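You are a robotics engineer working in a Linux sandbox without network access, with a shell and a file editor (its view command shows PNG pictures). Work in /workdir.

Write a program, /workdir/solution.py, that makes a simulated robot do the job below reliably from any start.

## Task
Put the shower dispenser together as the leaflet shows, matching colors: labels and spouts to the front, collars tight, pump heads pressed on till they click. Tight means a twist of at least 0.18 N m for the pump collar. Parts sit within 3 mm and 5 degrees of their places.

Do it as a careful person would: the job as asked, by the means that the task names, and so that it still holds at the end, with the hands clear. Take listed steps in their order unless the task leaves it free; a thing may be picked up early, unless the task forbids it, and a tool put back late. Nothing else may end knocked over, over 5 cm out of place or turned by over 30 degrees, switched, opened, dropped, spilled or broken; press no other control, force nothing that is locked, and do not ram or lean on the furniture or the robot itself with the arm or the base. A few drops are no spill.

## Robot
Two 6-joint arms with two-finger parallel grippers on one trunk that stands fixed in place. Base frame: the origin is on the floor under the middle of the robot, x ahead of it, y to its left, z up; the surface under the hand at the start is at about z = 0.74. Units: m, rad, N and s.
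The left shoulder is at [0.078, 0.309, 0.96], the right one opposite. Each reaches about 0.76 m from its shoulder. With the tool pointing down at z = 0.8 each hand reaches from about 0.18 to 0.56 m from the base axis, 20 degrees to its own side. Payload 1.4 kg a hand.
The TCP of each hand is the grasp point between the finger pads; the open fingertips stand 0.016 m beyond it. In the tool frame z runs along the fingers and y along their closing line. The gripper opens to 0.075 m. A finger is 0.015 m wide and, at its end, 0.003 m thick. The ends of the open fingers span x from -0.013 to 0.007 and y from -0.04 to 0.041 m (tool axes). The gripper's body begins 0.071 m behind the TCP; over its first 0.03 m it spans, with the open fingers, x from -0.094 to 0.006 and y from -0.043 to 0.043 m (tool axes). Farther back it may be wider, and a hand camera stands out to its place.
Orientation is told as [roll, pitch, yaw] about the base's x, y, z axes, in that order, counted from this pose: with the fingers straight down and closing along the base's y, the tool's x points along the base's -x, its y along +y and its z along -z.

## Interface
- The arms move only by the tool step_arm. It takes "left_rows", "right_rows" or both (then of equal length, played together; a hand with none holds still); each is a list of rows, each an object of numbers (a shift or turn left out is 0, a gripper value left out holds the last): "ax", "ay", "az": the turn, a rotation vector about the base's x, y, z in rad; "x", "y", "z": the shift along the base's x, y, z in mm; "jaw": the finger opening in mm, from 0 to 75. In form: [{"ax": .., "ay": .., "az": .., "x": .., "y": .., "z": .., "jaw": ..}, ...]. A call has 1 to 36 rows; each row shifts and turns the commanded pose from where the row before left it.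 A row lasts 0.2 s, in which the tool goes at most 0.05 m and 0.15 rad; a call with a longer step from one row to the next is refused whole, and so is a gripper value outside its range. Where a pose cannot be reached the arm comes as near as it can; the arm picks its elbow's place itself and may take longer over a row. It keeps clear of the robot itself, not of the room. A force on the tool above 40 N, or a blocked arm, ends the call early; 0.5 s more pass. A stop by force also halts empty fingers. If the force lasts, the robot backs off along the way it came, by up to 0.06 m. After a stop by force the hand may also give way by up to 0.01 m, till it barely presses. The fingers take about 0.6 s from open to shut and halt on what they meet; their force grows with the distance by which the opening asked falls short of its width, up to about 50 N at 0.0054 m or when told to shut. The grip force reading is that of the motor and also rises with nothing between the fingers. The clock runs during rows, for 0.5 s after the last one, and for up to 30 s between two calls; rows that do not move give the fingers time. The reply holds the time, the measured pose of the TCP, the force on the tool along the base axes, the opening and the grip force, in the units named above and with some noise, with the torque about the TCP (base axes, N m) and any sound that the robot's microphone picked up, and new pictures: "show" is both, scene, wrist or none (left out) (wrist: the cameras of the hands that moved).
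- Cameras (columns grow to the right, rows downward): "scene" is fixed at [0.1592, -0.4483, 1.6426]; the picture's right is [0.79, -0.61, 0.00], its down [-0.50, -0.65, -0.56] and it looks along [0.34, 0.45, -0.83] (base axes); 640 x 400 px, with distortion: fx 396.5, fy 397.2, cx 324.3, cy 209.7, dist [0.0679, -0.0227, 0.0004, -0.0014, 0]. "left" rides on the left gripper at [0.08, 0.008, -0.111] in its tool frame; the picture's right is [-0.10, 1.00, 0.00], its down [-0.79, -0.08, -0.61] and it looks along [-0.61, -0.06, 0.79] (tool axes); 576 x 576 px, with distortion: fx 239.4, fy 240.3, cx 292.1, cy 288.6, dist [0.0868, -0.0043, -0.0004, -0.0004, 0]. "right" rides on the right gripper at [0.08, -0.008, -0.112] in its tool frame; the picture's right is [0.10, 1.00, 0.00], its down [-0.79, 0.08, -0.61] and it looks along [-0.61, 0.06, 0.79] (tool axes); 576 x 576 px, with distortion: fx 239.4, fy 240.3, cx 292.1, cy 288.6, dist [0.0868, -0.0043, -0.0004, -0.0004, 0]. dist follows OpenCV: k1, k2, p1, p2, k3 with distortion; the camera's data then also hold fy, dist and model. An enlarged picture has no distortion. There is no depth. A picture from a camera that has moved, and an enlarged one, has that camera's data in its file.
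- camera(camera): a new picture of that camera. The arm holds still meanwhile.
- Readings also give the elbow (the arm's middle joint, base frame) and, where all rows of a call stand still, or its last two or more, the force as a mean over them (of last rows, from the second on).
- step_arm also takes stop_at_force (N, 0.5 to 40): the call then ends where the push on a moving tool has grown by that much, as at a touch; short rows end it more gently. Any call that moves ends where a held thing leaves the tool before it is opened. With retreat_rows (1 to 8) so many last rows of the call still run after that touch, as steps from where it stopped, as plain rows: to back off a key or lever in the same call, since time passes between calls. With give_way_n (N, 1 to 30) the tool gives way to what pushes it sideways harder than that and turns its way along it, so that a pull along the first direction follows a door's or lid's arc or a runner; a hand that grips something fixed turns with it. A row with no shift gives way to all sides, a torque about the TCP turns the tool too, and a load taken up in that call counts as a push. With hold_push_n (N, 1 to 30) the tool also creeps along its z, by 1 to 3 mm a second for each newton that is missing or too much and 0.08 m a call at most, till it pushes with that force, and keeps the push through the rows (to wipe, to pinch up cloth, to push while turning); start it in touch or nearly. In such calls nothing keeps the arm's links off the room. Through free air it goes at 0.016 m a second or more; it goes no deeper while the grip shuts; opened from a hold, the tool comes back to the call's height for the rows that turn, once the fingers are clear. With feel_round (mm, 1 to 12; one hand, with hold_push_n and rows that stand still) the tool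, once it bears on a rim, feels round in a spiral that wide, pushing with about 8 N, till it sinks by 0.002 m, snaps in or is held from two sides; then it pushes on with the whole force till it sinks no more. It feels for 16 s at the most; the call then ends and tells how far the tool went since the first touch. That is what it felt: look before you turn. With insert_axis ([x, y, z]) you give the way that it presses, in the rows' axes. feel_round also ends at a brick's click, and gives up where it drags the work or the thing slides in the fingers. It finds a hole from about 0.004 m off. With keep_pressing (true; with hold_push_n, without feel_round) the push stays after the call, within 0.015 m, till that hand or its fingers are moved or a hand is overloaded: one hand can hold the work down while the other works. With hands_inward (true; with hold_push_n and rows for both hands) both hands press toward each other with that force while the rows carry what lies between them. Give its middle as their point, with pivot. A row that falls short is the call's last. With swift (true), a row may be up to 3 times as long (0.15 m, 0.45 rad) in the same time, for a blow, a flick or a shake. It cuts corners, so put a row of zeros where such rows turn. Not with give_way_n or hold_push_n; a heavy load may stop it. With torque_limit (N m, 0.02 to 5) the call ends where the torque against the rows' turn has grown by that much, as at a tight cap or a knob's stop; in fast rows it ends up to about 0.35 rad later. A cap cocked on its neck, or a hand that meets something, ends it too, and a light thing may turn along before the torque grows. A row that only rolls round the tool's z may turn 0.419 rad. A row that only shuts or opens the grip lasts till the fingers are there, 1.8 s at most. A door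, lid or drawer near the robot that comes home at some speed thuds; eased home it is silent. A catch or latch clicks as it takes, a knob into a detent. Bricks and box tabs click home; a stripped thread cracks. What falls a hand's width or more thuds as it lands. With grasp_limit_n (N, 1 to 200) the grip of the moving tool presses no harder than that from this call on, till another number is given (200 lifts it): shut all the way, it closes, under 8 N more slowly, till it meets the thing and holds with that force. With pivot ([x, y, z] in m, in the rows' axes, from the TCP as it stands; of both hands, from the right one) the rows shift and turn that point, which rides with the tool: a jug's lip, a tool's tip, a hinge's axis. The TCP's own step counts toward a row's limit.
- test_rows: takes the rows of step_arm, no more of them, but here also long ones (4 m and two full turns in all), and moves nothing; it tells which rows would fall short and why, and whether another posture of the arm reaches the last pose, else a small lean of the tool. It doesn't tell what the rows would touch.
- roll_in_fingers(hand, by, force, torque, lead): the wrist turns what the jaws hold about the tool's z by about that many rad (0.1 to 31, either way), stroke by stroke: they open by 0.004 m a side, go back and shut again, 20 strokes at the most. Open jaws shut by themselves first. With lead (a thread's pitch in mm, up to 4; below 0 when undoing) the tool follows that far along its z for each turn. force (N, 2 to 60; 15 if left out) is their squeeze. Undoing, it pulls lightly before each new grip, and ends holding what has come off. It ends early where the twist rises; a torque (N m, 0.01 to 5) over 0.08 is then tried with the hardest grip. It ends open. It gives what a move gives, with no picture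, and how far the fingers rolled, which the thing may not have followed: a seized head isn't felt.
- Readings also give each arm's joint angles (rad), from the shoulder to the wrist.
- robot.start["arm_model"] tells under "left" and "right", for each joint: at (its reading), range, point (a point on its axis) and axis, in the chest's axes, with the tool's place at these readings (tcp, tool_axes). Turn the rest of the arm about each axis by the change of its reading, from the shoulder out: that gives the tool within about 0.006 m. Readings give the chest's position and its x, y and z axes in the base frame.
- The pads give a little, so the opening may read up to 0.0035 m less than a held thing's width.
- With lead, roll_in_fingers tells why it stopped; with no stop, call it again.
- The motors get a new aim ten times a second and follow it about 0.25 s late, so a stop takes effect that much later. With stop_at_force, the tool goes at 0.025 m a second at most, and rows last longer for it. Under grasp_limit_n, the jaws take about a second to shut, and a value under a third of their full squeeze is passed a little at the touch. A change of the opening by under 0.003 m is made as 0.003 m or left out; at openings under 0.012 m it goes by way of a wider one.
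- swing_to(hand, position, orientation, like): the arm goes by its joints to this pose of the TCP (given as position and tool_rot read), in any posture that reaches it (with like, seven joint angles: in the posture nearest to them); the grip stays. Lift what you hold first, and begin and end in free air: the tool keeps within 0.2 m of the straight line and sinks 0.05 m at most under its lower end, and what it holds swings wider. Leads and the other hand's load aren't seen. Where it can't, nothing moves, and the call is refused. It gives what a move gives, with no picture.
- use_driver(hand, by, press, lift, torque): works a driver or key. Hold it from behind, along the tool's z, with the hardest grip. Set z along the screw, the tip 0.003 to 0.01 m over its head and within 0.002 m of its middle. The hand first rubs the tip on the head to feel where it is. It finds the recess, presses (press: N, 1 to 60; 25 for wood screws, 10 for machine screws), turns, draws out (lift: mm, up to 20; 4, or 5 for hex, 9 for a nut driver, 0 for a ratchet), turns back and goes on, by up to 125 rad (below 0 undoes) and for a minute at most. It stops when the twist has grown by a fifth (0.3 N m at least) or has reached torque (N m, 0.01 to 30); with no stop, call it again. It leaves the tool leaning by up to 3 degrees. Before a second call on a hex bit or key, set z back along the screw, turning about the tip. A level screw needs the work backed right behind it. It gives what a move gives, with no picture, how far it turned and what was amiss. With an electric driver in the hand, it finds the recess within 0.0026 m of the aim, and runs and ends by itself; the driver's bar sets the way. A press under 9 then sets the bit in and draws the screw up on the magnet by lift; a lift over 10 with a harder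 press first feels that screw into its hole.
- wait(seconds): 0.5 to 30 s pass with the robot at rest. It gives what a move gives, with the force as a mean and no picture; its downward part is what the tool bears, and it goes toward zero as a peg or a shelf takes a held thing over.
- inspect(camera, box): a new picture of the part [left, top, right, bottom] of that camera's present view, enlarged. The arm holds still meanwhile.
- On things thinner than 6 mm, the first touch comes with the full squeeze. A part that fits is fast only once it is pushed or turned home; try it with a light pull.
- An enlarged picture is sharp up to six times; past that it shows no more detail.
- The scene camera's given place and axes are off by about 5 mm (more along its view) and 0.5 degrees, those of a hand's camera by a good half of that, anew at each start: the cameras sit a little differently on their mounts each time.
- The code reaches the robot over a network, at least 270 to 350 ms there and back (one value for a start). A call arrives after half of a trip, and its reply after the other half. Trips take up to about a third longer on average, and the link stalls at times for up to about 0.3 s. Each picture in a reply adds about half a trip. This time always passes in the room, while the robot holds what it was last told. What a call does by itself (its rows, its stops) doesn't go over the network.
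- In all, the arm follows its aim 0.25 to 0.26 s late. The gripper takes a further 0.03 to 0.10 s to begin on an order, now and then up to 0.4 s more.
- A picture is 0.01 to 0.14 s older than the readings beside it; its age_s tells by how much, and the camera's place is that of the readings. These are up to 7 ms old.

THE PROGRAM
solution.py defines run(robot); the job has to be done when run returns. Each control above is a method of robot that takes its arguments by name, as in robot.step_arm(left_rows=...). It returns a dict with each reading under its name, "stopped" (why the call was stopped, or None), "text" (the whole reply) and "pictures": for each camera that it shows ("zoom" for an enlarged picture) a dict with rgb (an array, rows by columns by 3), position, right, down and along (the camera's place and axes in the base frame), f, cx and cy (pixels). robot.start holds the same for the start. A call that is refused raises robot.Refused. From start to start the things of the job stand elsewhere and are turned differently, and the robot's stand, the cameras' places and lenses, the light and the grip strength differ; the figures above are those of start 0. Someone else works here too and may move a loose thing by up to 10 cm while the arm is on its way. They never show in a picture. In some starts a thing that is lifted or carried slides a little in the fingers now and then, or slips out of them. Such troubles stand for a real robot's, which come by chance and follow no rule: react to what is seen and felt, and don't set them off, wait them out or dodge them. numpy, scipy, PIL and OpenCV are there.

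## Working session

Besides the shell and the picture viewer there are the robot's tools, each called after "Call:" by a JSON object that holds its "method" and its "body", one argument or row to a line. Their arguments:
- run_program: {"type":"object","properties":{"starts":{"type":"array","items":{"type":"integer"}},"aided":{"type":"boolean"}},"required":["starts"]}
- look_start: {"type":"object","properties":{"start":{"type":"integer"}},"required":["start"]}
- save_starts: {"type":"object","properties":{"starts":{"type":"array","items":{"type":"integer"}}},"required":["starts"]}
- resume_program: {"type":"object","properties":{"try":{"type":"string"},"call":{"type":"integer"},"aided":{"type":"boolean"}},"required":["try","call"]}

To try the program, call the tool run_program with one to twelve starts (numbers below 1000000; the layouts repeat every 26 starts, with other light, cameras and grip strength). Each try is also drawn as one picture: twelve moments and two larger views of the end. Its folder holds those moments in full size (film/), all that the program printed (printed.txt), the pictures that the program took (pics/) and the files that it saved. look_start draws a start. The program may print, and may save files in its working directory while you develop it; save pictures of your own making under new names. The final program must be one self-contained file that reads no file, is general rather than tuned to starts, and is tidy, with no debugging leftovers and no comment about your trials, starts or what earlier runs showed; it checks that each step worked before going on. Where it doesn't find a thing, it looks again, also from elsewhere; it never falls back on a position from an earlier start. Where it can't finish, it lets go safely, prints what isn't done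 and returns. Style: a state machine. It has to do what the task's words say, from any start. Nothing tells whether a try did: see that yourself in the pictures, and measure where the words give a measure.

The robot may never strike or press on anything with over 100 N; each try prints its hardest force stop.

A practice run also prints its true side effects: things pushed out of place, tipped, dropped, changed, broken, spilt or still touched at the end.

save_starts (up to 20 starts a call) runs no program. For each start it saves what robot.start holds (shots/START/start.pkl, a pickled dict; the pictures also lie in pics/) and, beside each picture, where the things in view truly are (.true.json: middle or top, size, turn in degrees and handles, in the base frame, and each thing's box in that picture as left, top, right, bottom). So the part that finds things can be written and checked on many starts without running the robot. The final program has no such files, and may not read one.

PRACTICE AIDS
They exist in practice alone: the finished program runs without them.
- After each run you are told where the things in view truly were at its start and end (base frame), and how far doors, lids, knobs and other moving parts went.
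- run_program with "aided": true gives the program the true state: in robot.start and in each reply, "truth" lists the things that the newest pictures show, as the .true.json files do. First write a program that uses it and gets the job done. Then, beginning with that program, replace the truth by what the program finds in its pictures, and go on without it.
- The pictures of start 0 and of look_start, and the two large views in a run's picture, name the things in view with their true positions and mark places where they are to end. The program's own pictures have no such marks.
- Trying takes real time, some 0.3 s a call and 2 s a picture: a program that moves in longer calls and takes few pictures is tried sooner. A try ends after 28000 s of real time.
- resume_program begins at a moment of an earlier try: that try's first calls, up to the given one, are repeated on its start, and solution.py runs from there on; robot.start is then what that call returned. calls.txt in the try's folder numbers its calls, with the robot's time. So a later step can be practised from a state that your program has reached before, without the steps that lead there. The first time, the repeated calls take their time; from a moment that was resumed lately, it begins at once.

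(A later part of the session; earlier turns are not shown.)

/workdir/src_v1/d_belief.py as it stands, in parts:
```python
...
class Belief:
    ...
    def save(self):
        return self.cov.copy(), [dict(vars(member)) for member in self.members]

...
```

Call:
{"method": "run_program", "body": {
  "starts": [21,22,23,24,25]
}}

```text
start 21: the program ran to its end; ended at 1060 s after 629 calls; force stops 0; side effects: none; picture: runs/024_start21/film.png
truly, at the start (base frame, m): square shampoo bottle middle [0.438, 0.165, 0.812], turned -78.0 degrees; dip tube pump middle [0.558, -0.28, 0.831], turned -90.0 degrees; square conditioner bottle middle [0.643, 0.227, 0.808], turned -46.0 degrees; dip tube pump middle [0.558, -0.33, 0.831], turned -90.0 degrees; square body wash bottle middle [0.525, 0.134, 0.812], turned -80.0 degrees; dip tube pump middle [0.558, -0.38, 0.831], turned -90.0 degrees; bamboo neck yoke middle [0.353, -0.325, 0.763], turned -90.0 degrees; long drip trough middle [0.314, -0.111, 0.755], turned -104.0 degrees; pump collar middle [0.453, -0.26, 0.757], turned -90.0 degrees; teal pump head middle [0.332, 0.246, 0.759], turned -75.0 degrees; pump collar middle [0.453, -0.325, 0.757], turned -90.0 degrees; purple pump head middle [0.351, 0.066, 0.759], turned 102.0 degrees; pump collar middle [0.451, -0.38, 0.757], turned 13.0 degrees; orange pump head middle [0.359, 0.182, 0.759], turned -52.0 degrees; dispenser board middle [0.448, -0.07, 0.803], turned -90.0 degrees; bamboo dispenser holder middle [0.493, -0.07, 0.766], turned -90.0 degrees
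truly, at the end (base frame, m): square shampoo bottle middle [0.519, -0.002, 0.82], turned -91.0 degrees; dip tube pump middle [0.519, -0.001, 0.849], turned -75.0 degrees; square conditioner bottle middle [0.519, -0.07, 0.82], turned -91.0 degrees; dip tube pump middle [0.518, -0.07, 0.849], turned -70.0 degrees; square body wash bottle middle [0.518, -0.138, 0.82], turned -90.0 degrees; dip tube pump middle [0.517, -0.138, 0.849], turned -71.0 degrees; bamboo neck yoke middle [0.519, -0.071, 0.864], turned 90.0 degrees; long drip trough middle [0.459, -0.07, 0.763], turned -91.0 degrees; pump collar middle [0.519, -0.002, 0.881], turned -88.0 degrees; teal pump head middle [0.502, -0.001, 0.92], turned -92.0 degrees; pump collar middle [0.519, -0.07, 0.881], turned -81.0 degrees; purple pump head middle [0.501, -0.07, 0.92], turned -90.0 degrees; pump collar middle [0.518, -0.138, 0.881], turned -7.0 degrees; orange pump head middle [0.501, -0.137, 0.92], turned -91.0 degrees
Trouble in the state approach: the collar 3 is not where it was seen
The dispenser is together.

start 22: the program ran to its end; ended at 1168 s after 712 calls; force stops 0; side effects: none; picture: runs/024_start22/film.png
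truly, at the start (base frame, m): square shampoo bottle middle [0.41, 0.295, 0.812], turned 179.0 degrees; dip tube pump middle [0.558, -0.13, 0.831], turned -90.0 degrees; square conditioner bottle middle [0.59, 0.406, 0.812], turned -167.0 degrees; dip tube pump middle [0.558, -0.18, 0.831], turned -90.0 degrees; square body wash bottle middle [0.504, 0.299, 0.812], turned -133.0 degrees; dip tube pump middle [0.558, -0.23, 0.831], turned -90.0 degrees; bamboo neck yoke middle [0.353, -0.175, 0.763], turned -90.0 degrees; long drip trough middle [0.333, 0.08, 0.755], turned -90.0 degrees; pump collar middle [0.453, -0.11, 0.757], turned -90.0 degrees; teal pump head middle [0.332, 0.396, 0.759], turned -75.0 degrees; pump collar middle [0.453, -0.175, 0.757], turned -90.0 degrees; purple pump head middle [0.321, 0.219, 0.759], turned -48.0 degrees; pump collar middle [0.453, -0.24, 0.757], turned -90.0 degrees; orange pump head middle [0.331, 0.325, 0.759], turned -90.0 degrees; dispenser board middle [0.448, 0.08, 0.803], turned -90.0 degrees; bamboo dispenser holder middle [0.493, 0.08, 0.766], turned -90.0 degrees
truly, at the end (base frame, m): square shampoo bottle middle [0.519, 0.148, 0.82], turned -90.0 degrees; dip tube pump middle [0.52, 0.149, 0.849], turned -50.0 degrees; square conditioner bottle middle [0.519, 0.08, 0.82], turned -91.0 degrees; dip tube pump middle [0.519, 0.08, 0.849], turned -72.0 degrees; square body wash bottle middle [0.519, 0.012, 0.82], turned -91.0 degrees; dip tube pump middle [0.519, 0.012, 0.849], turned -71.0 degrees; bamboo neck yoke middle [0.519, 0.081, 0.864], turned -89.0 degrees; long drip trough middle [0.461, 0.079, 0.763], turned -90.0 degrees; pump collar middle [0.519, 0.148, 0.881], turned -82.0 degrees; teal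 pump head middle [0.503, 0.149, 0.92], turned -92.0 degrees; pump collar middle [0.519, 0.08, 0.881], turned -88.0 degrees; purple pump head middle [0.502, 0.08, 0.92], turned -92.0 degrees; pump collar middle [0.519, 0.012, 0.881], turned -87.0 degrees; orange pump head middle [0.502, 0.012, 0.92], turned -92.0 degrees
Trouble in the state align: the label of the purple bottle is on another side
Trouble in the state align: the label of the purple bottle is on another side
The dispenser is together.

start 23: the program ran to its end; ended at 1306 s after 725 calls; force stops 0; side effects: none; picture: runs/024_start23/film.png
truly, at the start (base frame, m): square shampoo bottle middle [0.472, 0.183, 0.812], turned -7.0 degrees; dip tube pump middle [0.558, -0.18, 0.831], turned -90.0 degrees; square conditioner bottle middle [0.661, 0.27, 0.794], turned -173.0 degrees; dip tube pump middle [0.558, -0.23, 0.831], turned -90.0 degrees; square body wash bottle middle [0.592, 0.192, 0.812], turned -95.0 degrees; dip tube pump middle [0.558, -0.28, 0.831], turned -90.0 degrees; bamboo neck yoke middle [0.353, -0.225, 0.763], turned -90.0 degrees; long drip trough middle [0.333, 0.03, 0.755], turned -90.0 degrees; pump collar middle [0.462, -0.143, 0.757], turned -69.0 degrees; teal pump head middle [0.344, 0.355, 0.759], turned 126.0 degrees; pump collar middle [0.453, -0.225, 0.757], turned -90.0 degrees; purple pump head middle [0.332, 0.201, 0.759], turned -110.0 degrees; pump collar middle [0.453, -0.29, 0.757], turned -90.0 degrees; orange pump head middle [0.331, 0.275, 0.759], turned -90.0 degrees; dispenser board middle [0.448, 0.03, 0.803], turned -90.0 degrees; bamboo dispenser holder middle [0.492, 0.03, 0.766], turned -90.0 degrees
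truly, at the end (base frame, m): square shampoo bottle middle [0.519, 0.099, 0.82], turned -90.0 degrees; dip tube pump middle [0.519, 0.099, 0.849], turned -54.0 degrees; square conditioner bottle middle [0.519, 0.031, 0.82], turned -90.0 degrees; dip tube pump middle [0.519, 0.03, 0.849], turned -73.0 degrees; square body wash bottle middle [0.519, -0.037, 0.82], turned -90.0 degrees; dip tube pump middle [0.518, -0.038, 0.849], turned -73.0 degrees; bamboo neck yoke middle [0.52, 0.03, 0.864], turned -90.0 degrees; long drip trough middle [0.461, 0.029, 0.763], turned -90.0 degrees; pump collar middle [0.519, 0.099, 0.881], turned -64.0 degrees; teal pump head middle [0.502, 0.099, 0.92], turned -90.0 degrees; pump collar middle [0.519, 0.031, 0.881], turned -77.0 degrees; purple pump head middle [0.502, 0.031, 0.92], turned -92.0 degrees; pump collar middle [0.519, -0.037, 0.881], turned -78.0 degrees; orange pump head middle [0.502, -0.037, 0.92], turned -91.0 degrees
Trouble in the state grasp: the purple bottle is not between the fingers
Trouble in the state align: the label of the purple bottle is on another side
Trouble in the state grasp: the purple bottle is not between the fingers
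The dispenser is together.

start 24: the program ran to its end; ended at 1054 s after 629 calls; force stops 0; side effects: none; picture: runs/024_start24/film.png
truly, at the start (base frame, m): square shampoo bottle middle [0.376, 0.304, 0.812], turned -40.0 degrees; dip tube pump middle [0.508, -0.08, 0.831], turned -90.0 degrees; square conditioner bottle middle [0.54, 0.407, 0.812], turned -104.0 degrees; dip tube pump middle [0.508, -0.13, 0.831], turned -90.0 degrees; square body wash bottle middle [0.412, 0.416, 0.812], turned 159.0 degrees; dip tube pump middle [0.508, -0.18, 0.831], turned -90.0 degrees; bamboo neck yoke middle [0.303, -0.125, 0.763], turned -90.0 degrees; long drip trough middle [0.283, 0.13, 0.755], turned -90.0 degrees; pump collar middle [0.403, -0.06, 0.757], turned -90.0 degrees; teal pump head middle [0.293, 0.441, 0.759], turned 127.0 degrees; pump collar middle [0.403, -0.125, 0.757], turned -90.0 degrees; purple pump head middle [0.289, 0.27, 0.759], turned -121.0 degrees; pump collar middle [0.403, -0.19, 0.757], turned -90.0 degrees; orange pump head middle [0.281, 0.375, 0.759], turned -90.0 degrees; dispenser board middle [0.398, 0.13, 0.803], turned -90.0 degrees; bamboo dispenser holder middle [0.443, 0.13, 0.766], turned -90.0 degrees
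truly, at the end (base frame, m): square shampoo bottle middle [0.469, 0.198, 0.82], turned -92.0 degrees; dip tube pump middle [0.469, 0.198, 0.849], turned -72.0 degrees; square conditioner bottle middle [0.469, 0.131, 0.82], turned -90.0 degrees; dip tube pump middle [0.468, 0.13, 0.849], turned -54.0 degrees; square body wash bottle middle [0.468, 0.062, 0.82], turned -91.0 degrees; dip tube pump middle [0.468, 0.062, 0.849], turned -74.0 degrees; bamboo neck yoke middle [0.468, 0.13, 0.864], turned -90.0 degrees; long drip trough middle [0.41, 0.129, 0.763], turned -90.0 degrees; pump collar middle [0.469, 0.198, 0.881], turned -62.0 degrees; teal pump head middle [0.452, 0.199, 0.92], turned -92.0 degrees; pump collar middle [0.469, 0.131, 0.881], turned -63.0 degrees; purple pump head middle [0.452, 0.13, 0.92], turned -90.0 degrees; pump collar middle [0.468, 0.062, 0.881], turned -83.0 degrees; orange pump head middle [0.451, 0.062, 0.92], turned -92.0 degrees; dispenser board middle [0.398, 0.13, 0.803], turned -90.0 degrees; bamboo dispenser holder middle [0.443, 0.13, 0.766], turned -90.0 degrees
Trouble in the state approach: the collar 1 is not where it was seen
The dispenser is together.

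start 25: the program ran to its end; ended at 976 s after 595 calls; force stops 0; side effects: none; picture: runs/024_start25/film.png
truly, at the start (base frame, m): square shampoo bottle middle [0.523, 0.337, 0.812], turned -127.0 degrees; dip tube pump middle [0.608, -0.08, 0.831], turned -90.0 degrees; square conditioner bottle middle [0.639, 0.33, 0.812], turned 53.0 degrees; dip tube pump middle [0.608, -0.13, 0.831], turned -90.0 degrees; square body wash bottle middle [0.462, 0.447, 0.812], turned -77.0 degrees; dip tube pump middle [0.608, -0.18, 0.831], turned -90.0 degrees; bamboo neck yoke middle [0.403, -0.125, 0.763], turned -90.0 degrees; long drip trough middle [0.364, 0.103, 0.755], turned 111.0 degrees; pump collar middle [0.503, -0.06, 0.757], turned -90.0 degrees; teal pump head middle [0.382, 0.446, 0.759], turned -75.0 degrees; pump collar middle [0.503, -0.125, 0.757], turned -90.0 degrees; purple pump head middle [0.409, 0.314, 0.759], turned -27.0 degrees; pump collar middle [0.503, -0.19, 0.757], turned -90.0 degrees; orange pump head middle [0.381, 0.375, 0.759], turned -90.0 degrees; dispenser board middle [0.498, 0.13, 0.803], turned -90.0 degrees; bamboo dispenser holder middle [0.542, 0.13, 0.766], turned -90.0 degrees
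truly, at the end (base frame, m): square shampoo bottle middle [0.529, 0.198, 0.82], turned -90.0 degrees; dip tube pump middle [0.53, 0.197, 0.849], turned -66.0 degrees; square conditioner bottle middle [0.529, 0.13, 0.82], turned -91.0 degrees; dip tube pump middle [0.529, 0.129, 0.849], turned -51.0 degrees; square body wash bottle middle [0.529, 0.062, 0.82], turned -90.0 degrees; dip tube pump middle [0.529, 0.062, 0.849], turned -65.0 degrees; bamboo neck yoke middle [0.529, 0.131, 0.864], turned -91.0 degrees; long drip trough middle [0.47, 0.13, 0.763], turned 90.0 degrees; pump collar middle [0.529, 0.198, 0.881], turned -85.0 degrees; teal pump head middle [0.513, 0.197, 0.92], turned -89.0 degrees; pump collar middle [0.529, 0.13, 0.881], turned -82.0 degrees; purple pump head middle [0.512, 0.13, 0.92], turned -92.0 degrees; pump collar middle [0.529, 0.062, 0.881], turned -85.0 degrees; orange pump head middle [0.513, 0.062, 0.92], turned -90.0 degrees
The dispenser is together.
```

View /workdir/runs/024_start25/film.png

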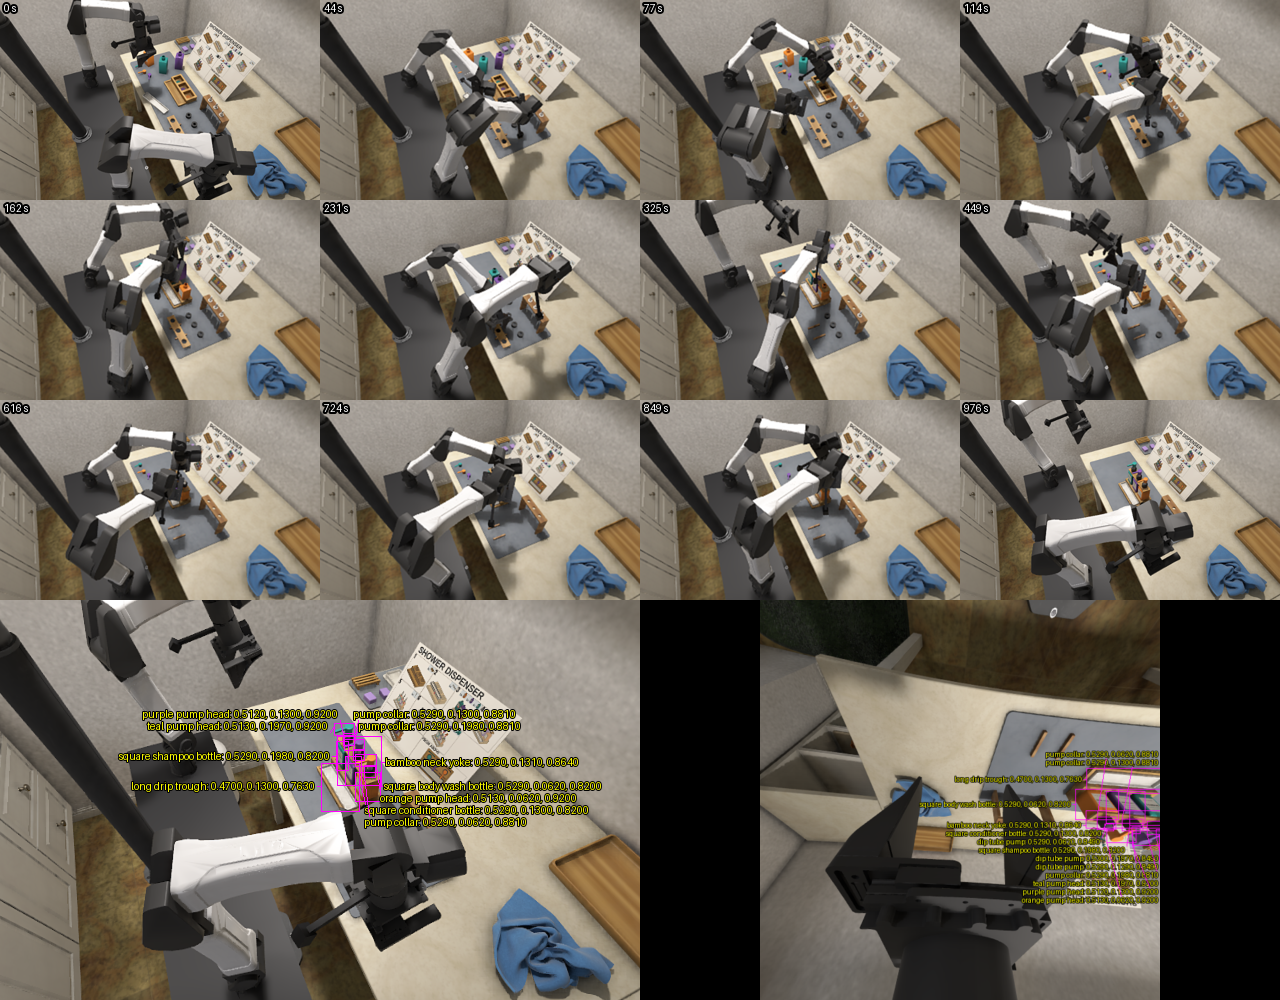

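```bash
cd /workdir; ls runs/024_start25 runs/024_start25/film
```

```text
runs/024_start25:
calls.txt
film
film.png
pics
printed.txt
solution.py

runs/024_start25/film:
00_0s.png
01_44s.png
02_77s.png
03_114s.png
04_162s.png
05_231s.png
06_325s.png
07_449s.png
08_616s.png
09_724s.png
10_849s.png
11_976s.png
```

```bash
cd /workdir; cat > dev/ends.py <<'E'
import sys,glob,os
from PIL import Image,ImageDraw
runs=sys.argv[1:];S=384
im=Image.new('RGB',(S*len(runs),2*S))
for i,d in enumerate(runs):
    ps=sorted(glob.glob(d+'/pics/*_zoom.png'),key=lambda p:int(os.path.basename(p).split('_')[0]))[-2:]
    for j,p in enumerate(ps):
        a=Image.open(p).convert('RGB').resize((S,S));ImageDraw.Draw(a).text((4,4),d.split('/')[-1],fill='yellow');im.paste(a,(i*S,j*S))
im.save('/workdir/v/ends.png')
E
python3 dev/ends.py runs/024_start2?
```

```text
(no output)
```

View /workdir/v/ends.png

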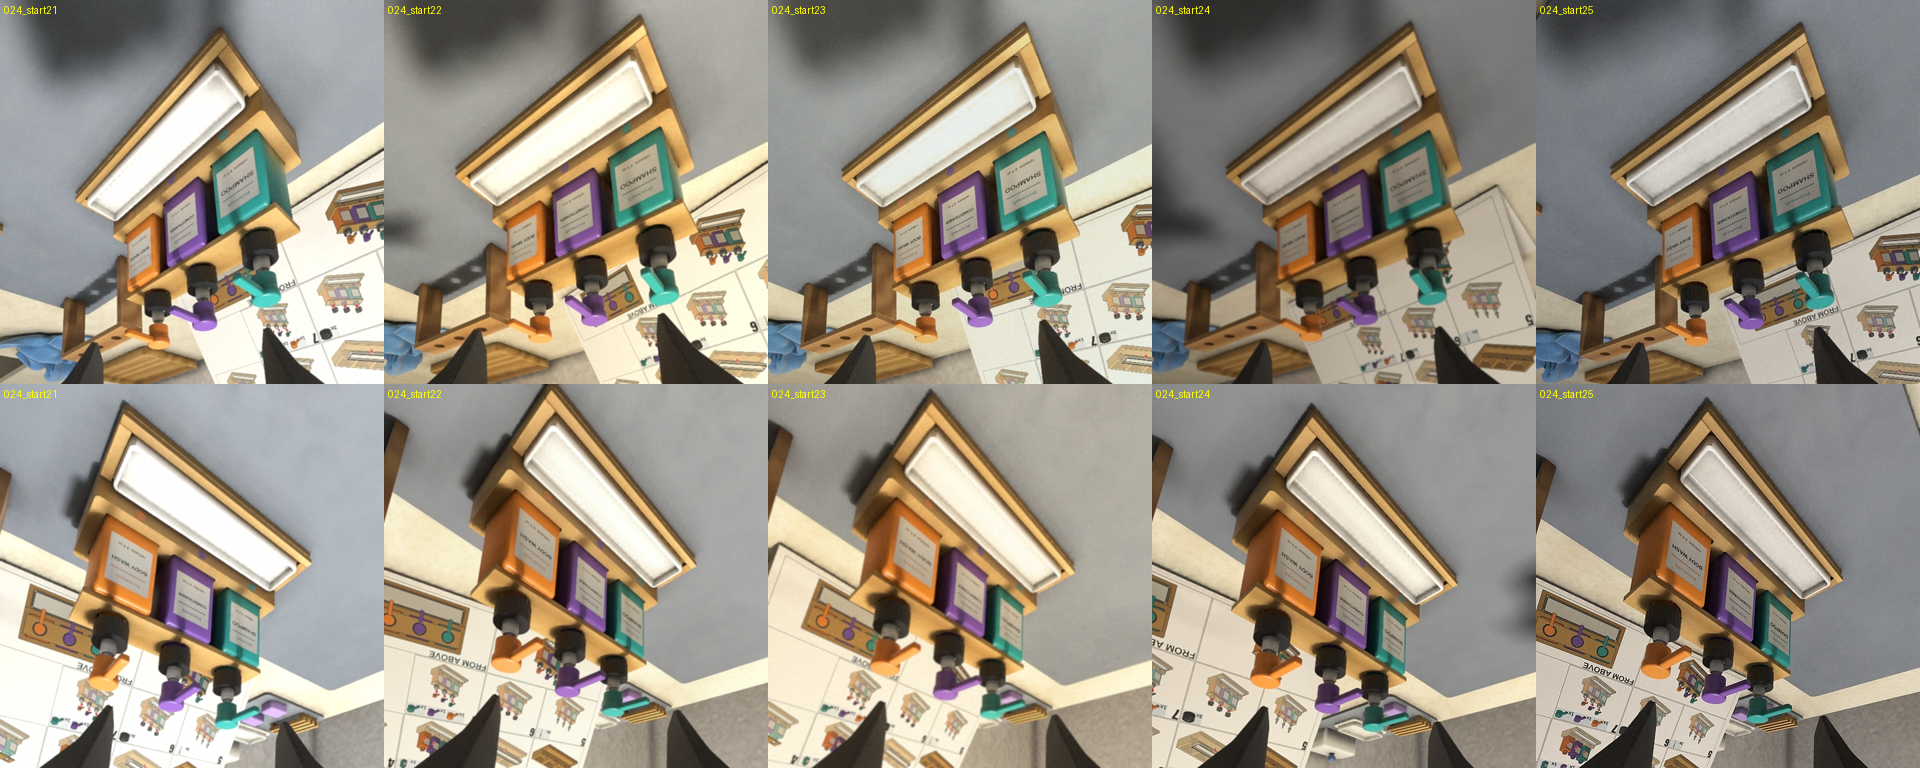

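Call:
{"method": "run_program", "body": {
  "starts": [1044,1050,1052,1053,1054,1055]
}}

```text
start 1044: the program ran to its end; ended at 1012 s after 649 calls; force stops 0; side effects: none; picture: runs/025_start1044/film.png
truly, at the start (base frame, m): square shampoo bottle middle [0.495, 0.406, 0.812], turned -115.0 degrees; dip tube pump middle [0.608, -0.13, 0.831], turned -90.0 degrees; square conditioner bottle middle [0.622, 0.363, 0.812], turned -117.0 degrees; dip tube pump middle [0.608, -0.18, 0.831], turned -90.0 degrees; square body wash bottle middle [0.596, 0.253, 0.812], turned -86.0 degrees; dip tube pump middle [0.608, -0.23, 0.831], turned -90.0 degrees; bamboo neck yoke middle [0.403, -0.175, 0.763], turned -90.0 degrees; long drip trough middle [0.42, 0.106, 0.755], turned 106.0 degrees; pump collar middle [0.503, -0.11, 0.757], turned -90.0 degrees; teal pump head middle [0.382, 0.396, 0.759], turned -75.0 degrees; pump collar middle [0.503, -0.175, 0.757], turned -90.0 degrees; purple pump head middle [0.389, 0.256, 0.759], turned 24.0 degrees; pump collar middle [0.503, -0.24, 0.757], turned -90.0 degrees; orange pump head middle [0.381, 0.325, 0.759], turned -90.0 degrees; dispenser board middle [0.498, 0.08, 0.803], turned -90.0 degrees; bamboo dispenser holder middle [0.543, 0.08, 0.766], turned -90.0 degrees
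truly, at the end (base frame, m): square shampoo bottle middle [0.533, 0.148, 0.82], turned -90.0 degrees; dip tube pump middle [0.534, 0.147, 0.849], turned -68.0 degrees; square conditioner bottle middle [0.533, 0.08, 0.82], turned -90.0 degrees; dip tube pump middle [0.534, 0.079, 0.849], turned -69.0 degrees; square body wash bottle middle [0.533, 0.011, 0.82], turned -91.0 degrees; dip tube pump middle [0.534, 0.011, 0.849], turned -78.0 degrees; bamboo neck yoke middle [0.534, 0.08, 0.864], turned -90.0 degrees; long drip trough middle [0.474, 0.079, 0.763], turned 90.0 degrees; pump collar middle [0.533, 0.148, 0.881], turned -100.0 degrees; teal pump head middle [0.517, 0.148, 0.92], turned -92.0 degrees; pump collar middle [0.533, 0.08, 0.881], turned -98.0 degrees; purple pump head middle [0.517, 0.08, 0.92], turned -92.0 degrees; pump collar middle [0.533, 0.011, 0.881], turned -85.0 degrees; orange pump head middle [0.517, 0.011, 0.92], turned -91.0 degrees
Trouble in the state grasp: the left arm was stopped: left hand out of reach, approached as far as the arm can
Trouble in the state carry: the left arm was stopped: left hand out of reach, approached as far as the arm can
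The dispenser is together.

start 1050: the program ran to its end; ended at 1128 s after 640 calls; force stops 0; side effects: none; picture: runs/025_start1050/film.png
truly, at the start (base frame, m): square shampoo bottle middle [0.451, 0.162, 0.812], turned -85.0 degrees; dip tube pump middle [0.558, -0.23, 0.831], turned -90.0 degrees; square conditioner bottle middle [0.533, 0.304, 0.812], turned 44.0 degrees; dip tube pump middle [0.558, -0.28, 0.831], turned -90.0 degrees; square body wash bottle middle [0.549, 0.138, 0.812], turned 59.0 degrees; dip tube pump middle [0.558, -0.33, 0.831], turned -90.0 degrees; bamboo neck yoke middle [0.353, -0.275, 0.763], turned -90.0 degrees; long drip trough middle [0.368, -0.009, 0.755], turned -94.0 degrees; pump collar middle [0.453, -0.21, 0.757], turned -90.0 degrees; teal pump head middle [0.372, 0.308, 0.759], turned 135.0 degrees; pump collar middle [0.453, -0.275, 0.757], turned -90.0 degrees; purple pump head middle [0.332, 0.151, 0.759], turned -110.0 degrees; pump collar middle [0.453, -0.34, 0.757], turned -90.0 degrees; orange pump head middle [0.331, 0.225, 0.759], turned -90.0 degrees; dispenser board middle [0.448, -0.02, 0.803], turned -90.0 degrees; bamboo dispenser holder middle [0.493, -0.02, 0.766], turned -90.0 degrees
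truly, at the end (base frame, m): square shampoo bottle middle [0.52, 0.048, 0.82], turned -90.0 degrees; dip tube pump middle [0.52, 0.049, 0.849], turned -72.0 degrees; square conditioner bottle middle [0.519, -0.02, 0.82], turned -90.0 degrees; dip tube pump middle [0.519, -0.019, 0.849], turned -75.0 degrees; square body wash bottle middle [0.52, -0.087, 0.82], turned -90.0 degrees; dip tube pump middle [0.519, -0.087, 0.849], turned -74.0 degrees; bamboo neck yoke middle [0.52, -0.02, 0.864], turned -89.0 degrees; long drip trough middle [0.461, -0.02, 0.763], turned -90.0 degrees; pump collar middle [0.52, 0.048, 0.881], turned -81.0 degrees; teal pump head middle [0.503, 0.049, 0.92], turned -91.0 degrees; pump collar middle [0.519, -0.02, 0.881], turned -84.0 degrees; purple pump head middle [0.502, -0.02, 0.92], turned -89.0 degrees; pump collar middle [0.52, -0.087, 0.881], turned -85.0 degrees; orange pump head middle [0.502, -0.087, 0.92], turned -90.0 degrees
The dispenser is together.

start 1052: the program ran to its end; ended at 1274 s after 666 calls; force stops 0; side effects: none; picture: runs/025_start1052/film.png
truly, at the start (base frame, m): square shampoo bottle middle [0.578, 0.448, 0.81], turned 140.0 degrees; dip tube pump middle [0.508, -0.08, 0.831], turned -90.0 degrees; square conditioner bottle middle [0.487, 0.457, 0.812], turned 99.0 degrees; dip tube pump middle [0.508, -0.13, 0.831], turned -90.0 degrees; square body wash bottle middle [0.547, 0.313, 0.812], turned 13.0 degrees; dip tube pump middle [0.508, -0.18, 0.831], turned -90.0 degrees; bamboo neck yoke middle [0.303, -0.125, 0.763], turned -90.0 degrees; long drip trough middle [0.283, 0.13, 0.755], turned -90.0 degrees; pump collar middle [0.403, -0.06, 0.757],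 turned -90.0 degrees; teal pump head middle [0.303, 0.403, 0.759], turned -76.0 degrees; pump collar middle [0.403, -0.125, 0.757], turned -90.0 degrees; purple pump head middle [0.316, 0.266, 0.759], turned 97.0 degrees; pump collar middle [0.403, -0.19, 0.757], turned -90.0 degrees; orange pump head middle [0.3, 0.337, 0.759], turned 138.0 degrees; blue guest towel middle [0.598, -0.502, 0.762], its own corners [[0.674, -0.6, 0.743], [0.579, -0.537, 0.743], [0.466, -0.539, 0.774], [0.656, -0.355, 0.747]], 30% lying open
truly, at the end (base frame, m): square shampoo bottle middle [0.469, 0.198, 0.82], turned -91.0 degrees; dip tube pump middle [0.469, 0.198, 0.849], turned -72.0 degrees; square conditioner bottle middle [0.468, 0.13, 0.82], turned -92.0 degrees; dip tube pump middle [0.468, 0.13, 0.849], turned -57.0 degrees; square body wash bottle middle [0.467, 0.061, 0.82], turned -90.0 degrees; dip tube pump middle [0.467, 0.062, 0.849], turned -73.0 degrees; bamboo neck yoke middle [0.467, 0.129, 0.864], turned -91.0 degrees; long drip trough middle [0.409, 0.129, 0.763], turned -90.0 degrees; pump collar middle [0.469, 0.198, 0.881], turned -38.0 degrees; teal pump head middle [0.452, 0.199, 0.92], turned -93.0 degrees; pump collar middle [0.468, 0.13, 0.881], turned -46.0 degrees; purple pump head middle [0.451, 0.131, 0.92], turned -93.0 degrees; pump collar middle [0.467, 0.061, 0.881], turned -90.0 degrees; orange pump head middle [0.451, 0.063, 0.92], turned -92.0 degrees; bamboo dispenser holder middle [0.442, 0.13, 0.766], turned -90.0 degrees; dispenser board middle [0.398, 0.13, 0.803], turned -90.0 degrees
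Trouble in the state align: the label of the teal bottle is on another side
Trouble in the state carry: the left arm was stopped: stopped in row 29 (left hand): the held thing left the tool; the commanded pose is now the measured one
Trouble in the state align: the purple head is not where it should be
The dispenser is together.

start 1053: the program ran to its end; ended at 1316 s after 793 calls; force stops 0; side effects: none; picture: runs/025_start1053/film.png
truly, at the start (base frame, m): square shampoo bottle middle [0.555, 0.159, 0.812], turned -11.0 degrees; dip tube pump middle [0.558, -0.23, 0.831], turned -90.0 degrees; square conditioner bottle middle [0.43, 0.296, 0.812], turned 151.0 degrees; dip tube pump middle [0.558, -0.28, 0.831], turned -90.0 degrees; square body wash bottle middle [0.518, 0.294, 0.812], turned -134.0 degrees; dip tube pump middle [0.558, -0.33, 0.831], turned -90.0 degrees; bamboo neck yoke middle [0.353, -0.275, 0.763], turned -90.0 degrees; long drip trough middle [0.346, -0.013, 0.755], turned -122.0 degrees; pump collar middle [0.453, -0.21, 0.757], turned -90.0 degrees; teal pump head middle [0.33, 0.314, 0.759], turned -176.0 degrees; pump collar middle [0.453, -0.275, 0.757], turned -90.0 degrees; purple pump head middle [0.335, 0.178, 0.759], turned 164.0 degrees; pump collar middle [0.453, -0.34, 0.757], turned -90.0 degrees; orange pump head middle [0.334, 0.248, 0.759], turned 110.0 degrees; dispenser board middle [0.448, -0.02, 0.803], turned -90.0 degrees; bamboo dispenser holder middle [0.493, -0.02, 0.766], turned -90.0 degrees
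truly, at the end (base frame, m): square shampoo bottle middle [0.52, 0.048, 0.82], turned -91.0 degrees; dip tube pump middle [0.52, 0.047, 0.849], turned -73.0 degrees; square conditioner bottle middle [0.52, -0.02, 0.82], turned -91.0 degrees; dip tube pump middle [0.519, -0.02, 0.849], turned -72.0 degrees; square body wash bottle middle [0.519, -0.089, 0.82], turned -90.0 degrees; dip tube pump middle [0.519, -0.088, 0.849], turned -71.0 degrees; bamboo neck yoke middle [0.521, -0.021, 0.864], turned -91.0 degrees; long drip trough middle [0.461, -0.019, 0.763], turned -90.0 degrees; pump collar middle [0.52, 0.048, 0.881], turned -100.0 degrees; teal pump head middle [0.504, 0.047, 0.92], turned -92.0 degrees; pump collar middle [0.52, -0.02, 0.881], turned -84.0 degrees; purple pump head middle [0.502, -0.02, 0.92], turned -90.0 degrees; pump collar middle [0.519, -0.089, 0.881], turned -84.0 degrees; orange pump head middle [0.502, -0.088, 0.92], turned -91.0 degrees
Trouble in the state align: the label of the purple bottle is on another side
The dispenser is together.

start 1054: the program ran to its end; ended at 1105 s after 651 calls; force stops 0; side effects: none; picture: runs/025_start1054/film.png
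truly, at the start (base frame, m): square shampoo bottle middle [0.476, 0.278, 0.812], turned 87.0 degrees; dip tube pump middle [0.608, -0.13, 0.831], turned -90.0 degrees; square conditioner bottle middle [0.726, 0.363, 0.766], turned 61.0 degrees; dip tube pump middle [0.608, -0.18, 0.831], turned -90.0 degrees; square body wash bottle middle [0.512, 0.382, 0.812], turned -34.0 degrees; dip tube pump middle [0.608, -0.23, 0.831], turned -90.0 degrees; bamboo neck yoke middle [0.403, -0.175, 0.763], turned -90.0 degrees; long drip trough middle [0.382, 0.118, 0.755], turned -95.0 degrees; pump collar middle [0.503, -0.11, 0.757], turned -90.0 degrees; teal pump head middle [0.382, 0.396, 0.759], turned -75.0 degrees; pump collar middle [0.503, -0.175, 0.757], turned -90.0 degrees; purple pump head middle [0.382, 0.251, 0.759], turned -110.0 degrees; pump collar middle [0.503, -0.24, 0.757], turned -90.0 degrees; orange pump head middle [0.381, 0.325, 0.759], turned -90.0 degrees
truly, at the end (base frame, m): square shampoo bottle middle [0.547, 0.149, 0.82], turned -90.0 degrees; dip tube pump middle [0.548, 0.148, 0.849], turned -72.0 degrees; square conditioner bottle middle [0.547, 0.08, 0.82], turned -1.0 degrees; dip tube pump middle [0.546, 0.08, 0.849], turned -75.0 degrees; square body wash bottle middle [0.547, 0.012, 0.82], turned -91.0 degrees; dip tube pump middle [0.548, 0.013, 0.849], turned -73.0 degrees; bamboo neck yoke middle [0.547, 0.079, 0.864], turned -90.0 degrees; long drip trough middle [0.489, 0.079, 0.763], turned -90.0 degrees; pump collar middle [0.547, 0.149, 0.881], turned -88.0 degrees; teal pump head middle [0.531, 0.149, 0.92], turned -91.0 degrees; pump collar middle [0.547, 0.08, 0.881], turned -91.0 degrees; purple pump head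 middle [0.53, 0.081, 0.92], turned -92.0 degrees; pump collar middle [0.547, 0.012, 0.881], turned -85.0 degrees; orange pump head middle [0.531, 0.014, 0.92], turned -92.0 degrees
Trouble in the state align: the label of the teal bottle is on another side
Trouble in the state approach: the left arm was stopped: left hand out of reach, approached as far as the arm can
Not done: purple bottle.

start 1055: the program ran to its end; ended at 1295 s after 746 calls; force stops 0; side effects: none; picture: runs/025_start1055/film.png
truly, at the start (base frame, m): square shampoo bottle middle [0.445, 0.118, 0.812], turned 99.0 degrees; dip tube pump middle [0.558, -0.28, 0.831], turned -90.0 degrees; square conditioner bottle middle [0.593, 0.207, 0.812], turned 145.0 degrees; dip tube pump middle [0.558, -0.33, 0.831], turned -90.0 degrees; square body wash bottle middle [0.429, 0.236, 0.812], turned -121.0 degrees; dip tube pump middle [0.558, -0.38, 0.831], turned -90.0 degrees; bamboo neck yoke middle [0.353, -0.325, 0.763], turned -90.0 degrees; long drip trough middle [0.356, -0.037, 0.755], turned 103.0 degrees; pump collar middle [0.454, -0.272, 0.757], turned -62.0 degrees; teal pump head middle [0.332, 0.246, 0.759], turned -75.0 degrees; pump collar middle [0.453, -0.325, 0.757], turned -90.0 degrees; purple pump head middle [0.357, 0.106, 0.759], turned 35.0 degrees; pump collar middle [0.453, -0.39, 0.757], turned -90.0 degrees; orange pump head middle [0.331, 0.175, 0.759], turned -90.0 degrees
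truly, at the end (base frame, m): square shampoo bottle middle [0.52, -0.003, 0.82], turned -90.0 degrees; dip tube pump middle [0.52, -0.003, 0.849], turned -70.0 degrees; square conditioner bottle middle [0.52, -0.07, 0.82], turned -90.0 degrees; dip tube pump middle [0.52, -0.07, 0.849], turned -69.0 degrees; square body wash bottle middle [0.519, -0.138, 0.82], turned -91.0 degrees; dip tube pump middle [0.518, -0.138, 0.849], turned -66.0 degrees; bamboo neck yoke middle [0.519, -0.071, 0.864], turned 89.0 degrees; long drip trough middle [0.461, -0.069, 0.763], turned 90.0 degrees; pump collar middle [0.52, -0.003, 0.881], turned -42.0 degrees; teal pump head middle [0.503, -0.003, 0.92], turned -90.0 degrees; pump collar middle [0.52, -0.07, 0.881], turned -80.0 degrees; purple pump head middle [0.503, -0.07, 0.92], turned -90.0 degrees; pump collar middle [0.519, -0.138, 0.881], turned -81.0 degrees; orange pump head middle [0.502, -0.138, 0.92], turned -91.0 degrees
Trouble in the state align: the label of the purple bottle is on another side
Trouble in the state carry: the right arm was stopped: stopped in row 6 (right hand): the held thing left the tool; the commanded pose is now the measured one
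Trouble in the state grasp: the teal head is not between the fingers
The dispenser is together.
```

```bash
cd /workdir; ls runs/025_start1054/pics | grep png | head -120 | tr '\n' ' '; cat mont.py | head -30
```

```text
000_left.png 000_right.png 000_scene.png 001_zoom.png 002_zoom.png 004_zoom.png 005_zoom.png 008_zoom.png 011_zoom.png 013_zoom.png 016_zoom.png 018_zoom.png 021_zoom.png 026_zoom.png 028_zoom.png 034_zoom.png 037_zoom.png 038_zoom.png 040_zoom.png 041_zoom.png 044_zoom.png 045_zoom.png 047_zoom.png 048_zoom.png 053_zoom.png 054_zoom.png 059_zoom.png 060_zoom.png 063_zoom.png 065_zoom.png 074_zoom.png 078_zoom.png 080_zoom.png 086_zoom.png 089_zoom.png 090_zoom.png 092_zoom.png 093_zoom.png 100_zoom.png 102_zoom.png 107_zoom.png 109_zoom.png 115_zoom.png 118_zoom.png 119_zoom.png 124_zoom.png 128_zoom.png 132_zoom.png 134_zoom.png 138_zoom.png 141_zoom.png 145_zoom.png 149_zoom.png 151_zoom.png 156_zoom.png 159_zoom.png 160_zoom.png 162_zoom.png 163_zoom.png 166_zoom.png 167_zoom.png 174_zoom.png 175_zoom.png 179_zoom.png 181_zoom.png 185_zoom.png 189_zoom.png 190_zoom.png 192_zoom.png 193_zoom.png 201_zoom.png 202_zoom.png 205_zoom.png 207_zoom.png 215_zoom.png 217_zoom.png 218_zoom.png 220_zoom.png 221_zoom.png 225_zoom.png 226_zoom.png 234_zoom.png 235_zoom.png 239_zoom.png 241_zoom.png 246_zoom.png 248_zoom.png 249_zoom.png 252_zoom.png 253_zoom.png 258_zoom.png 259_zoom.png 261_zoom.png 264_zoom.png 267_zoom.png 269_zoom.png 270_zoom.png 272_zoom.png 273_zoom.png 279_zoom.png 280_zoom.png 284_zoom.png 286_zoom.png 292_zoom.png 294_zoom.png 295_zoom.png 297_zoom.png 298_zoom.png 303_zoom.png 304_zoom.png 308_zoom.png 310_zoom.png 314_zoom.png 317_zoom.png 318_zoom.png 320_zoom.png 321_zoom.png 326_zoom.png 327_zoom.png 329_zoom.png import sys
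from PIL import Image
def mont(files,out,cols=2,scale=1.0,crop=None):
    ims=[Image.open(f).convert('RGB') for f in files]
    if crop: ims=[i.crop(crop) for i in ims]
    ims=[i.resize((int(i.width*scale),int(i.height*scale)),Image.LANCZOS) for i in ims]
    w=max(i.width for i in ims);h=max(i.height for i in ims)
    rows=(len(ims)+cols-1)//cols
    M=Image.new('RGB',(w*cols,h*rows))
    for k,i in enumerate(ims): M.paste(i,((k%cols)*w,(k//cols)*h))
    M.save(out)
if __name__=='__main__':
    out=sys.argv[1];cols=int(sys.argv[2]);scale=float(sys.argv[3])
    fs=sys.argv[4:];crop=None
    if fs[0].startswith('crop='):
        crop=tuple(int(x) for x in fs[0][5:].split(','));fs=fs[1:]
    mont(fs,out,cols,scale,crop)
```

View /workdir/runs/025_start1054/film.png

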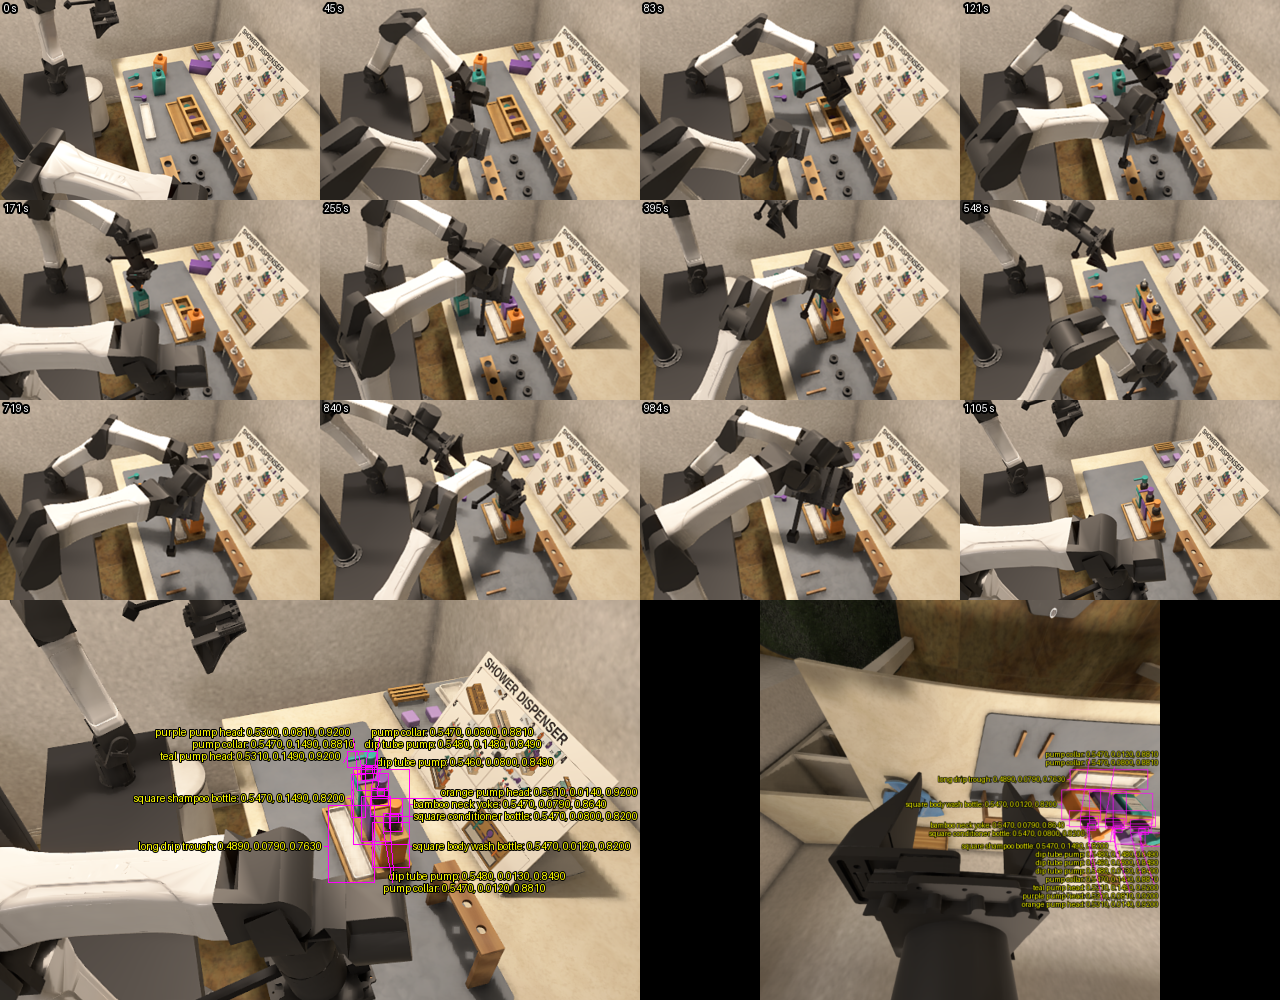

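```bash
cd /workdir; cat > dev/sheet.py <<'E'
import sys,glob,os
from PIL import Image,ImageDraw
d,a,b=sys.argv[1],int(sys.argv[2]),int(sys.argv[3]);S=int(sys.argv[4]) if len(sys.argv)>4 else 300;C=1800//S
ps=[p for p in sorted(glob.glob(f'/workdir/runs/{d}/pics/*_zoom.png'),key=lambda p:int(os.path.basename(p).split('_')[0])) if a<=int(os.path.basename(p).split('_')[0])<=b]
im=Image.new('RGB',(S*C,S*((len(ps)+C-1)//C)))
for i,p in enumerate(ps):
    x=Image.open(p).convert('RGB').resize((S,S)).rotate(180);ImageDraw.Draw(x).text((4,4),os.path.basename(p)[:3],fill='yellow');im.paste(x,(i%C*S,i//C*S))
im.save('/workdir/v/sheet.png')
E
python3 dev/sheet.py 025_start1054 124 202
```

```text
(no output)
```

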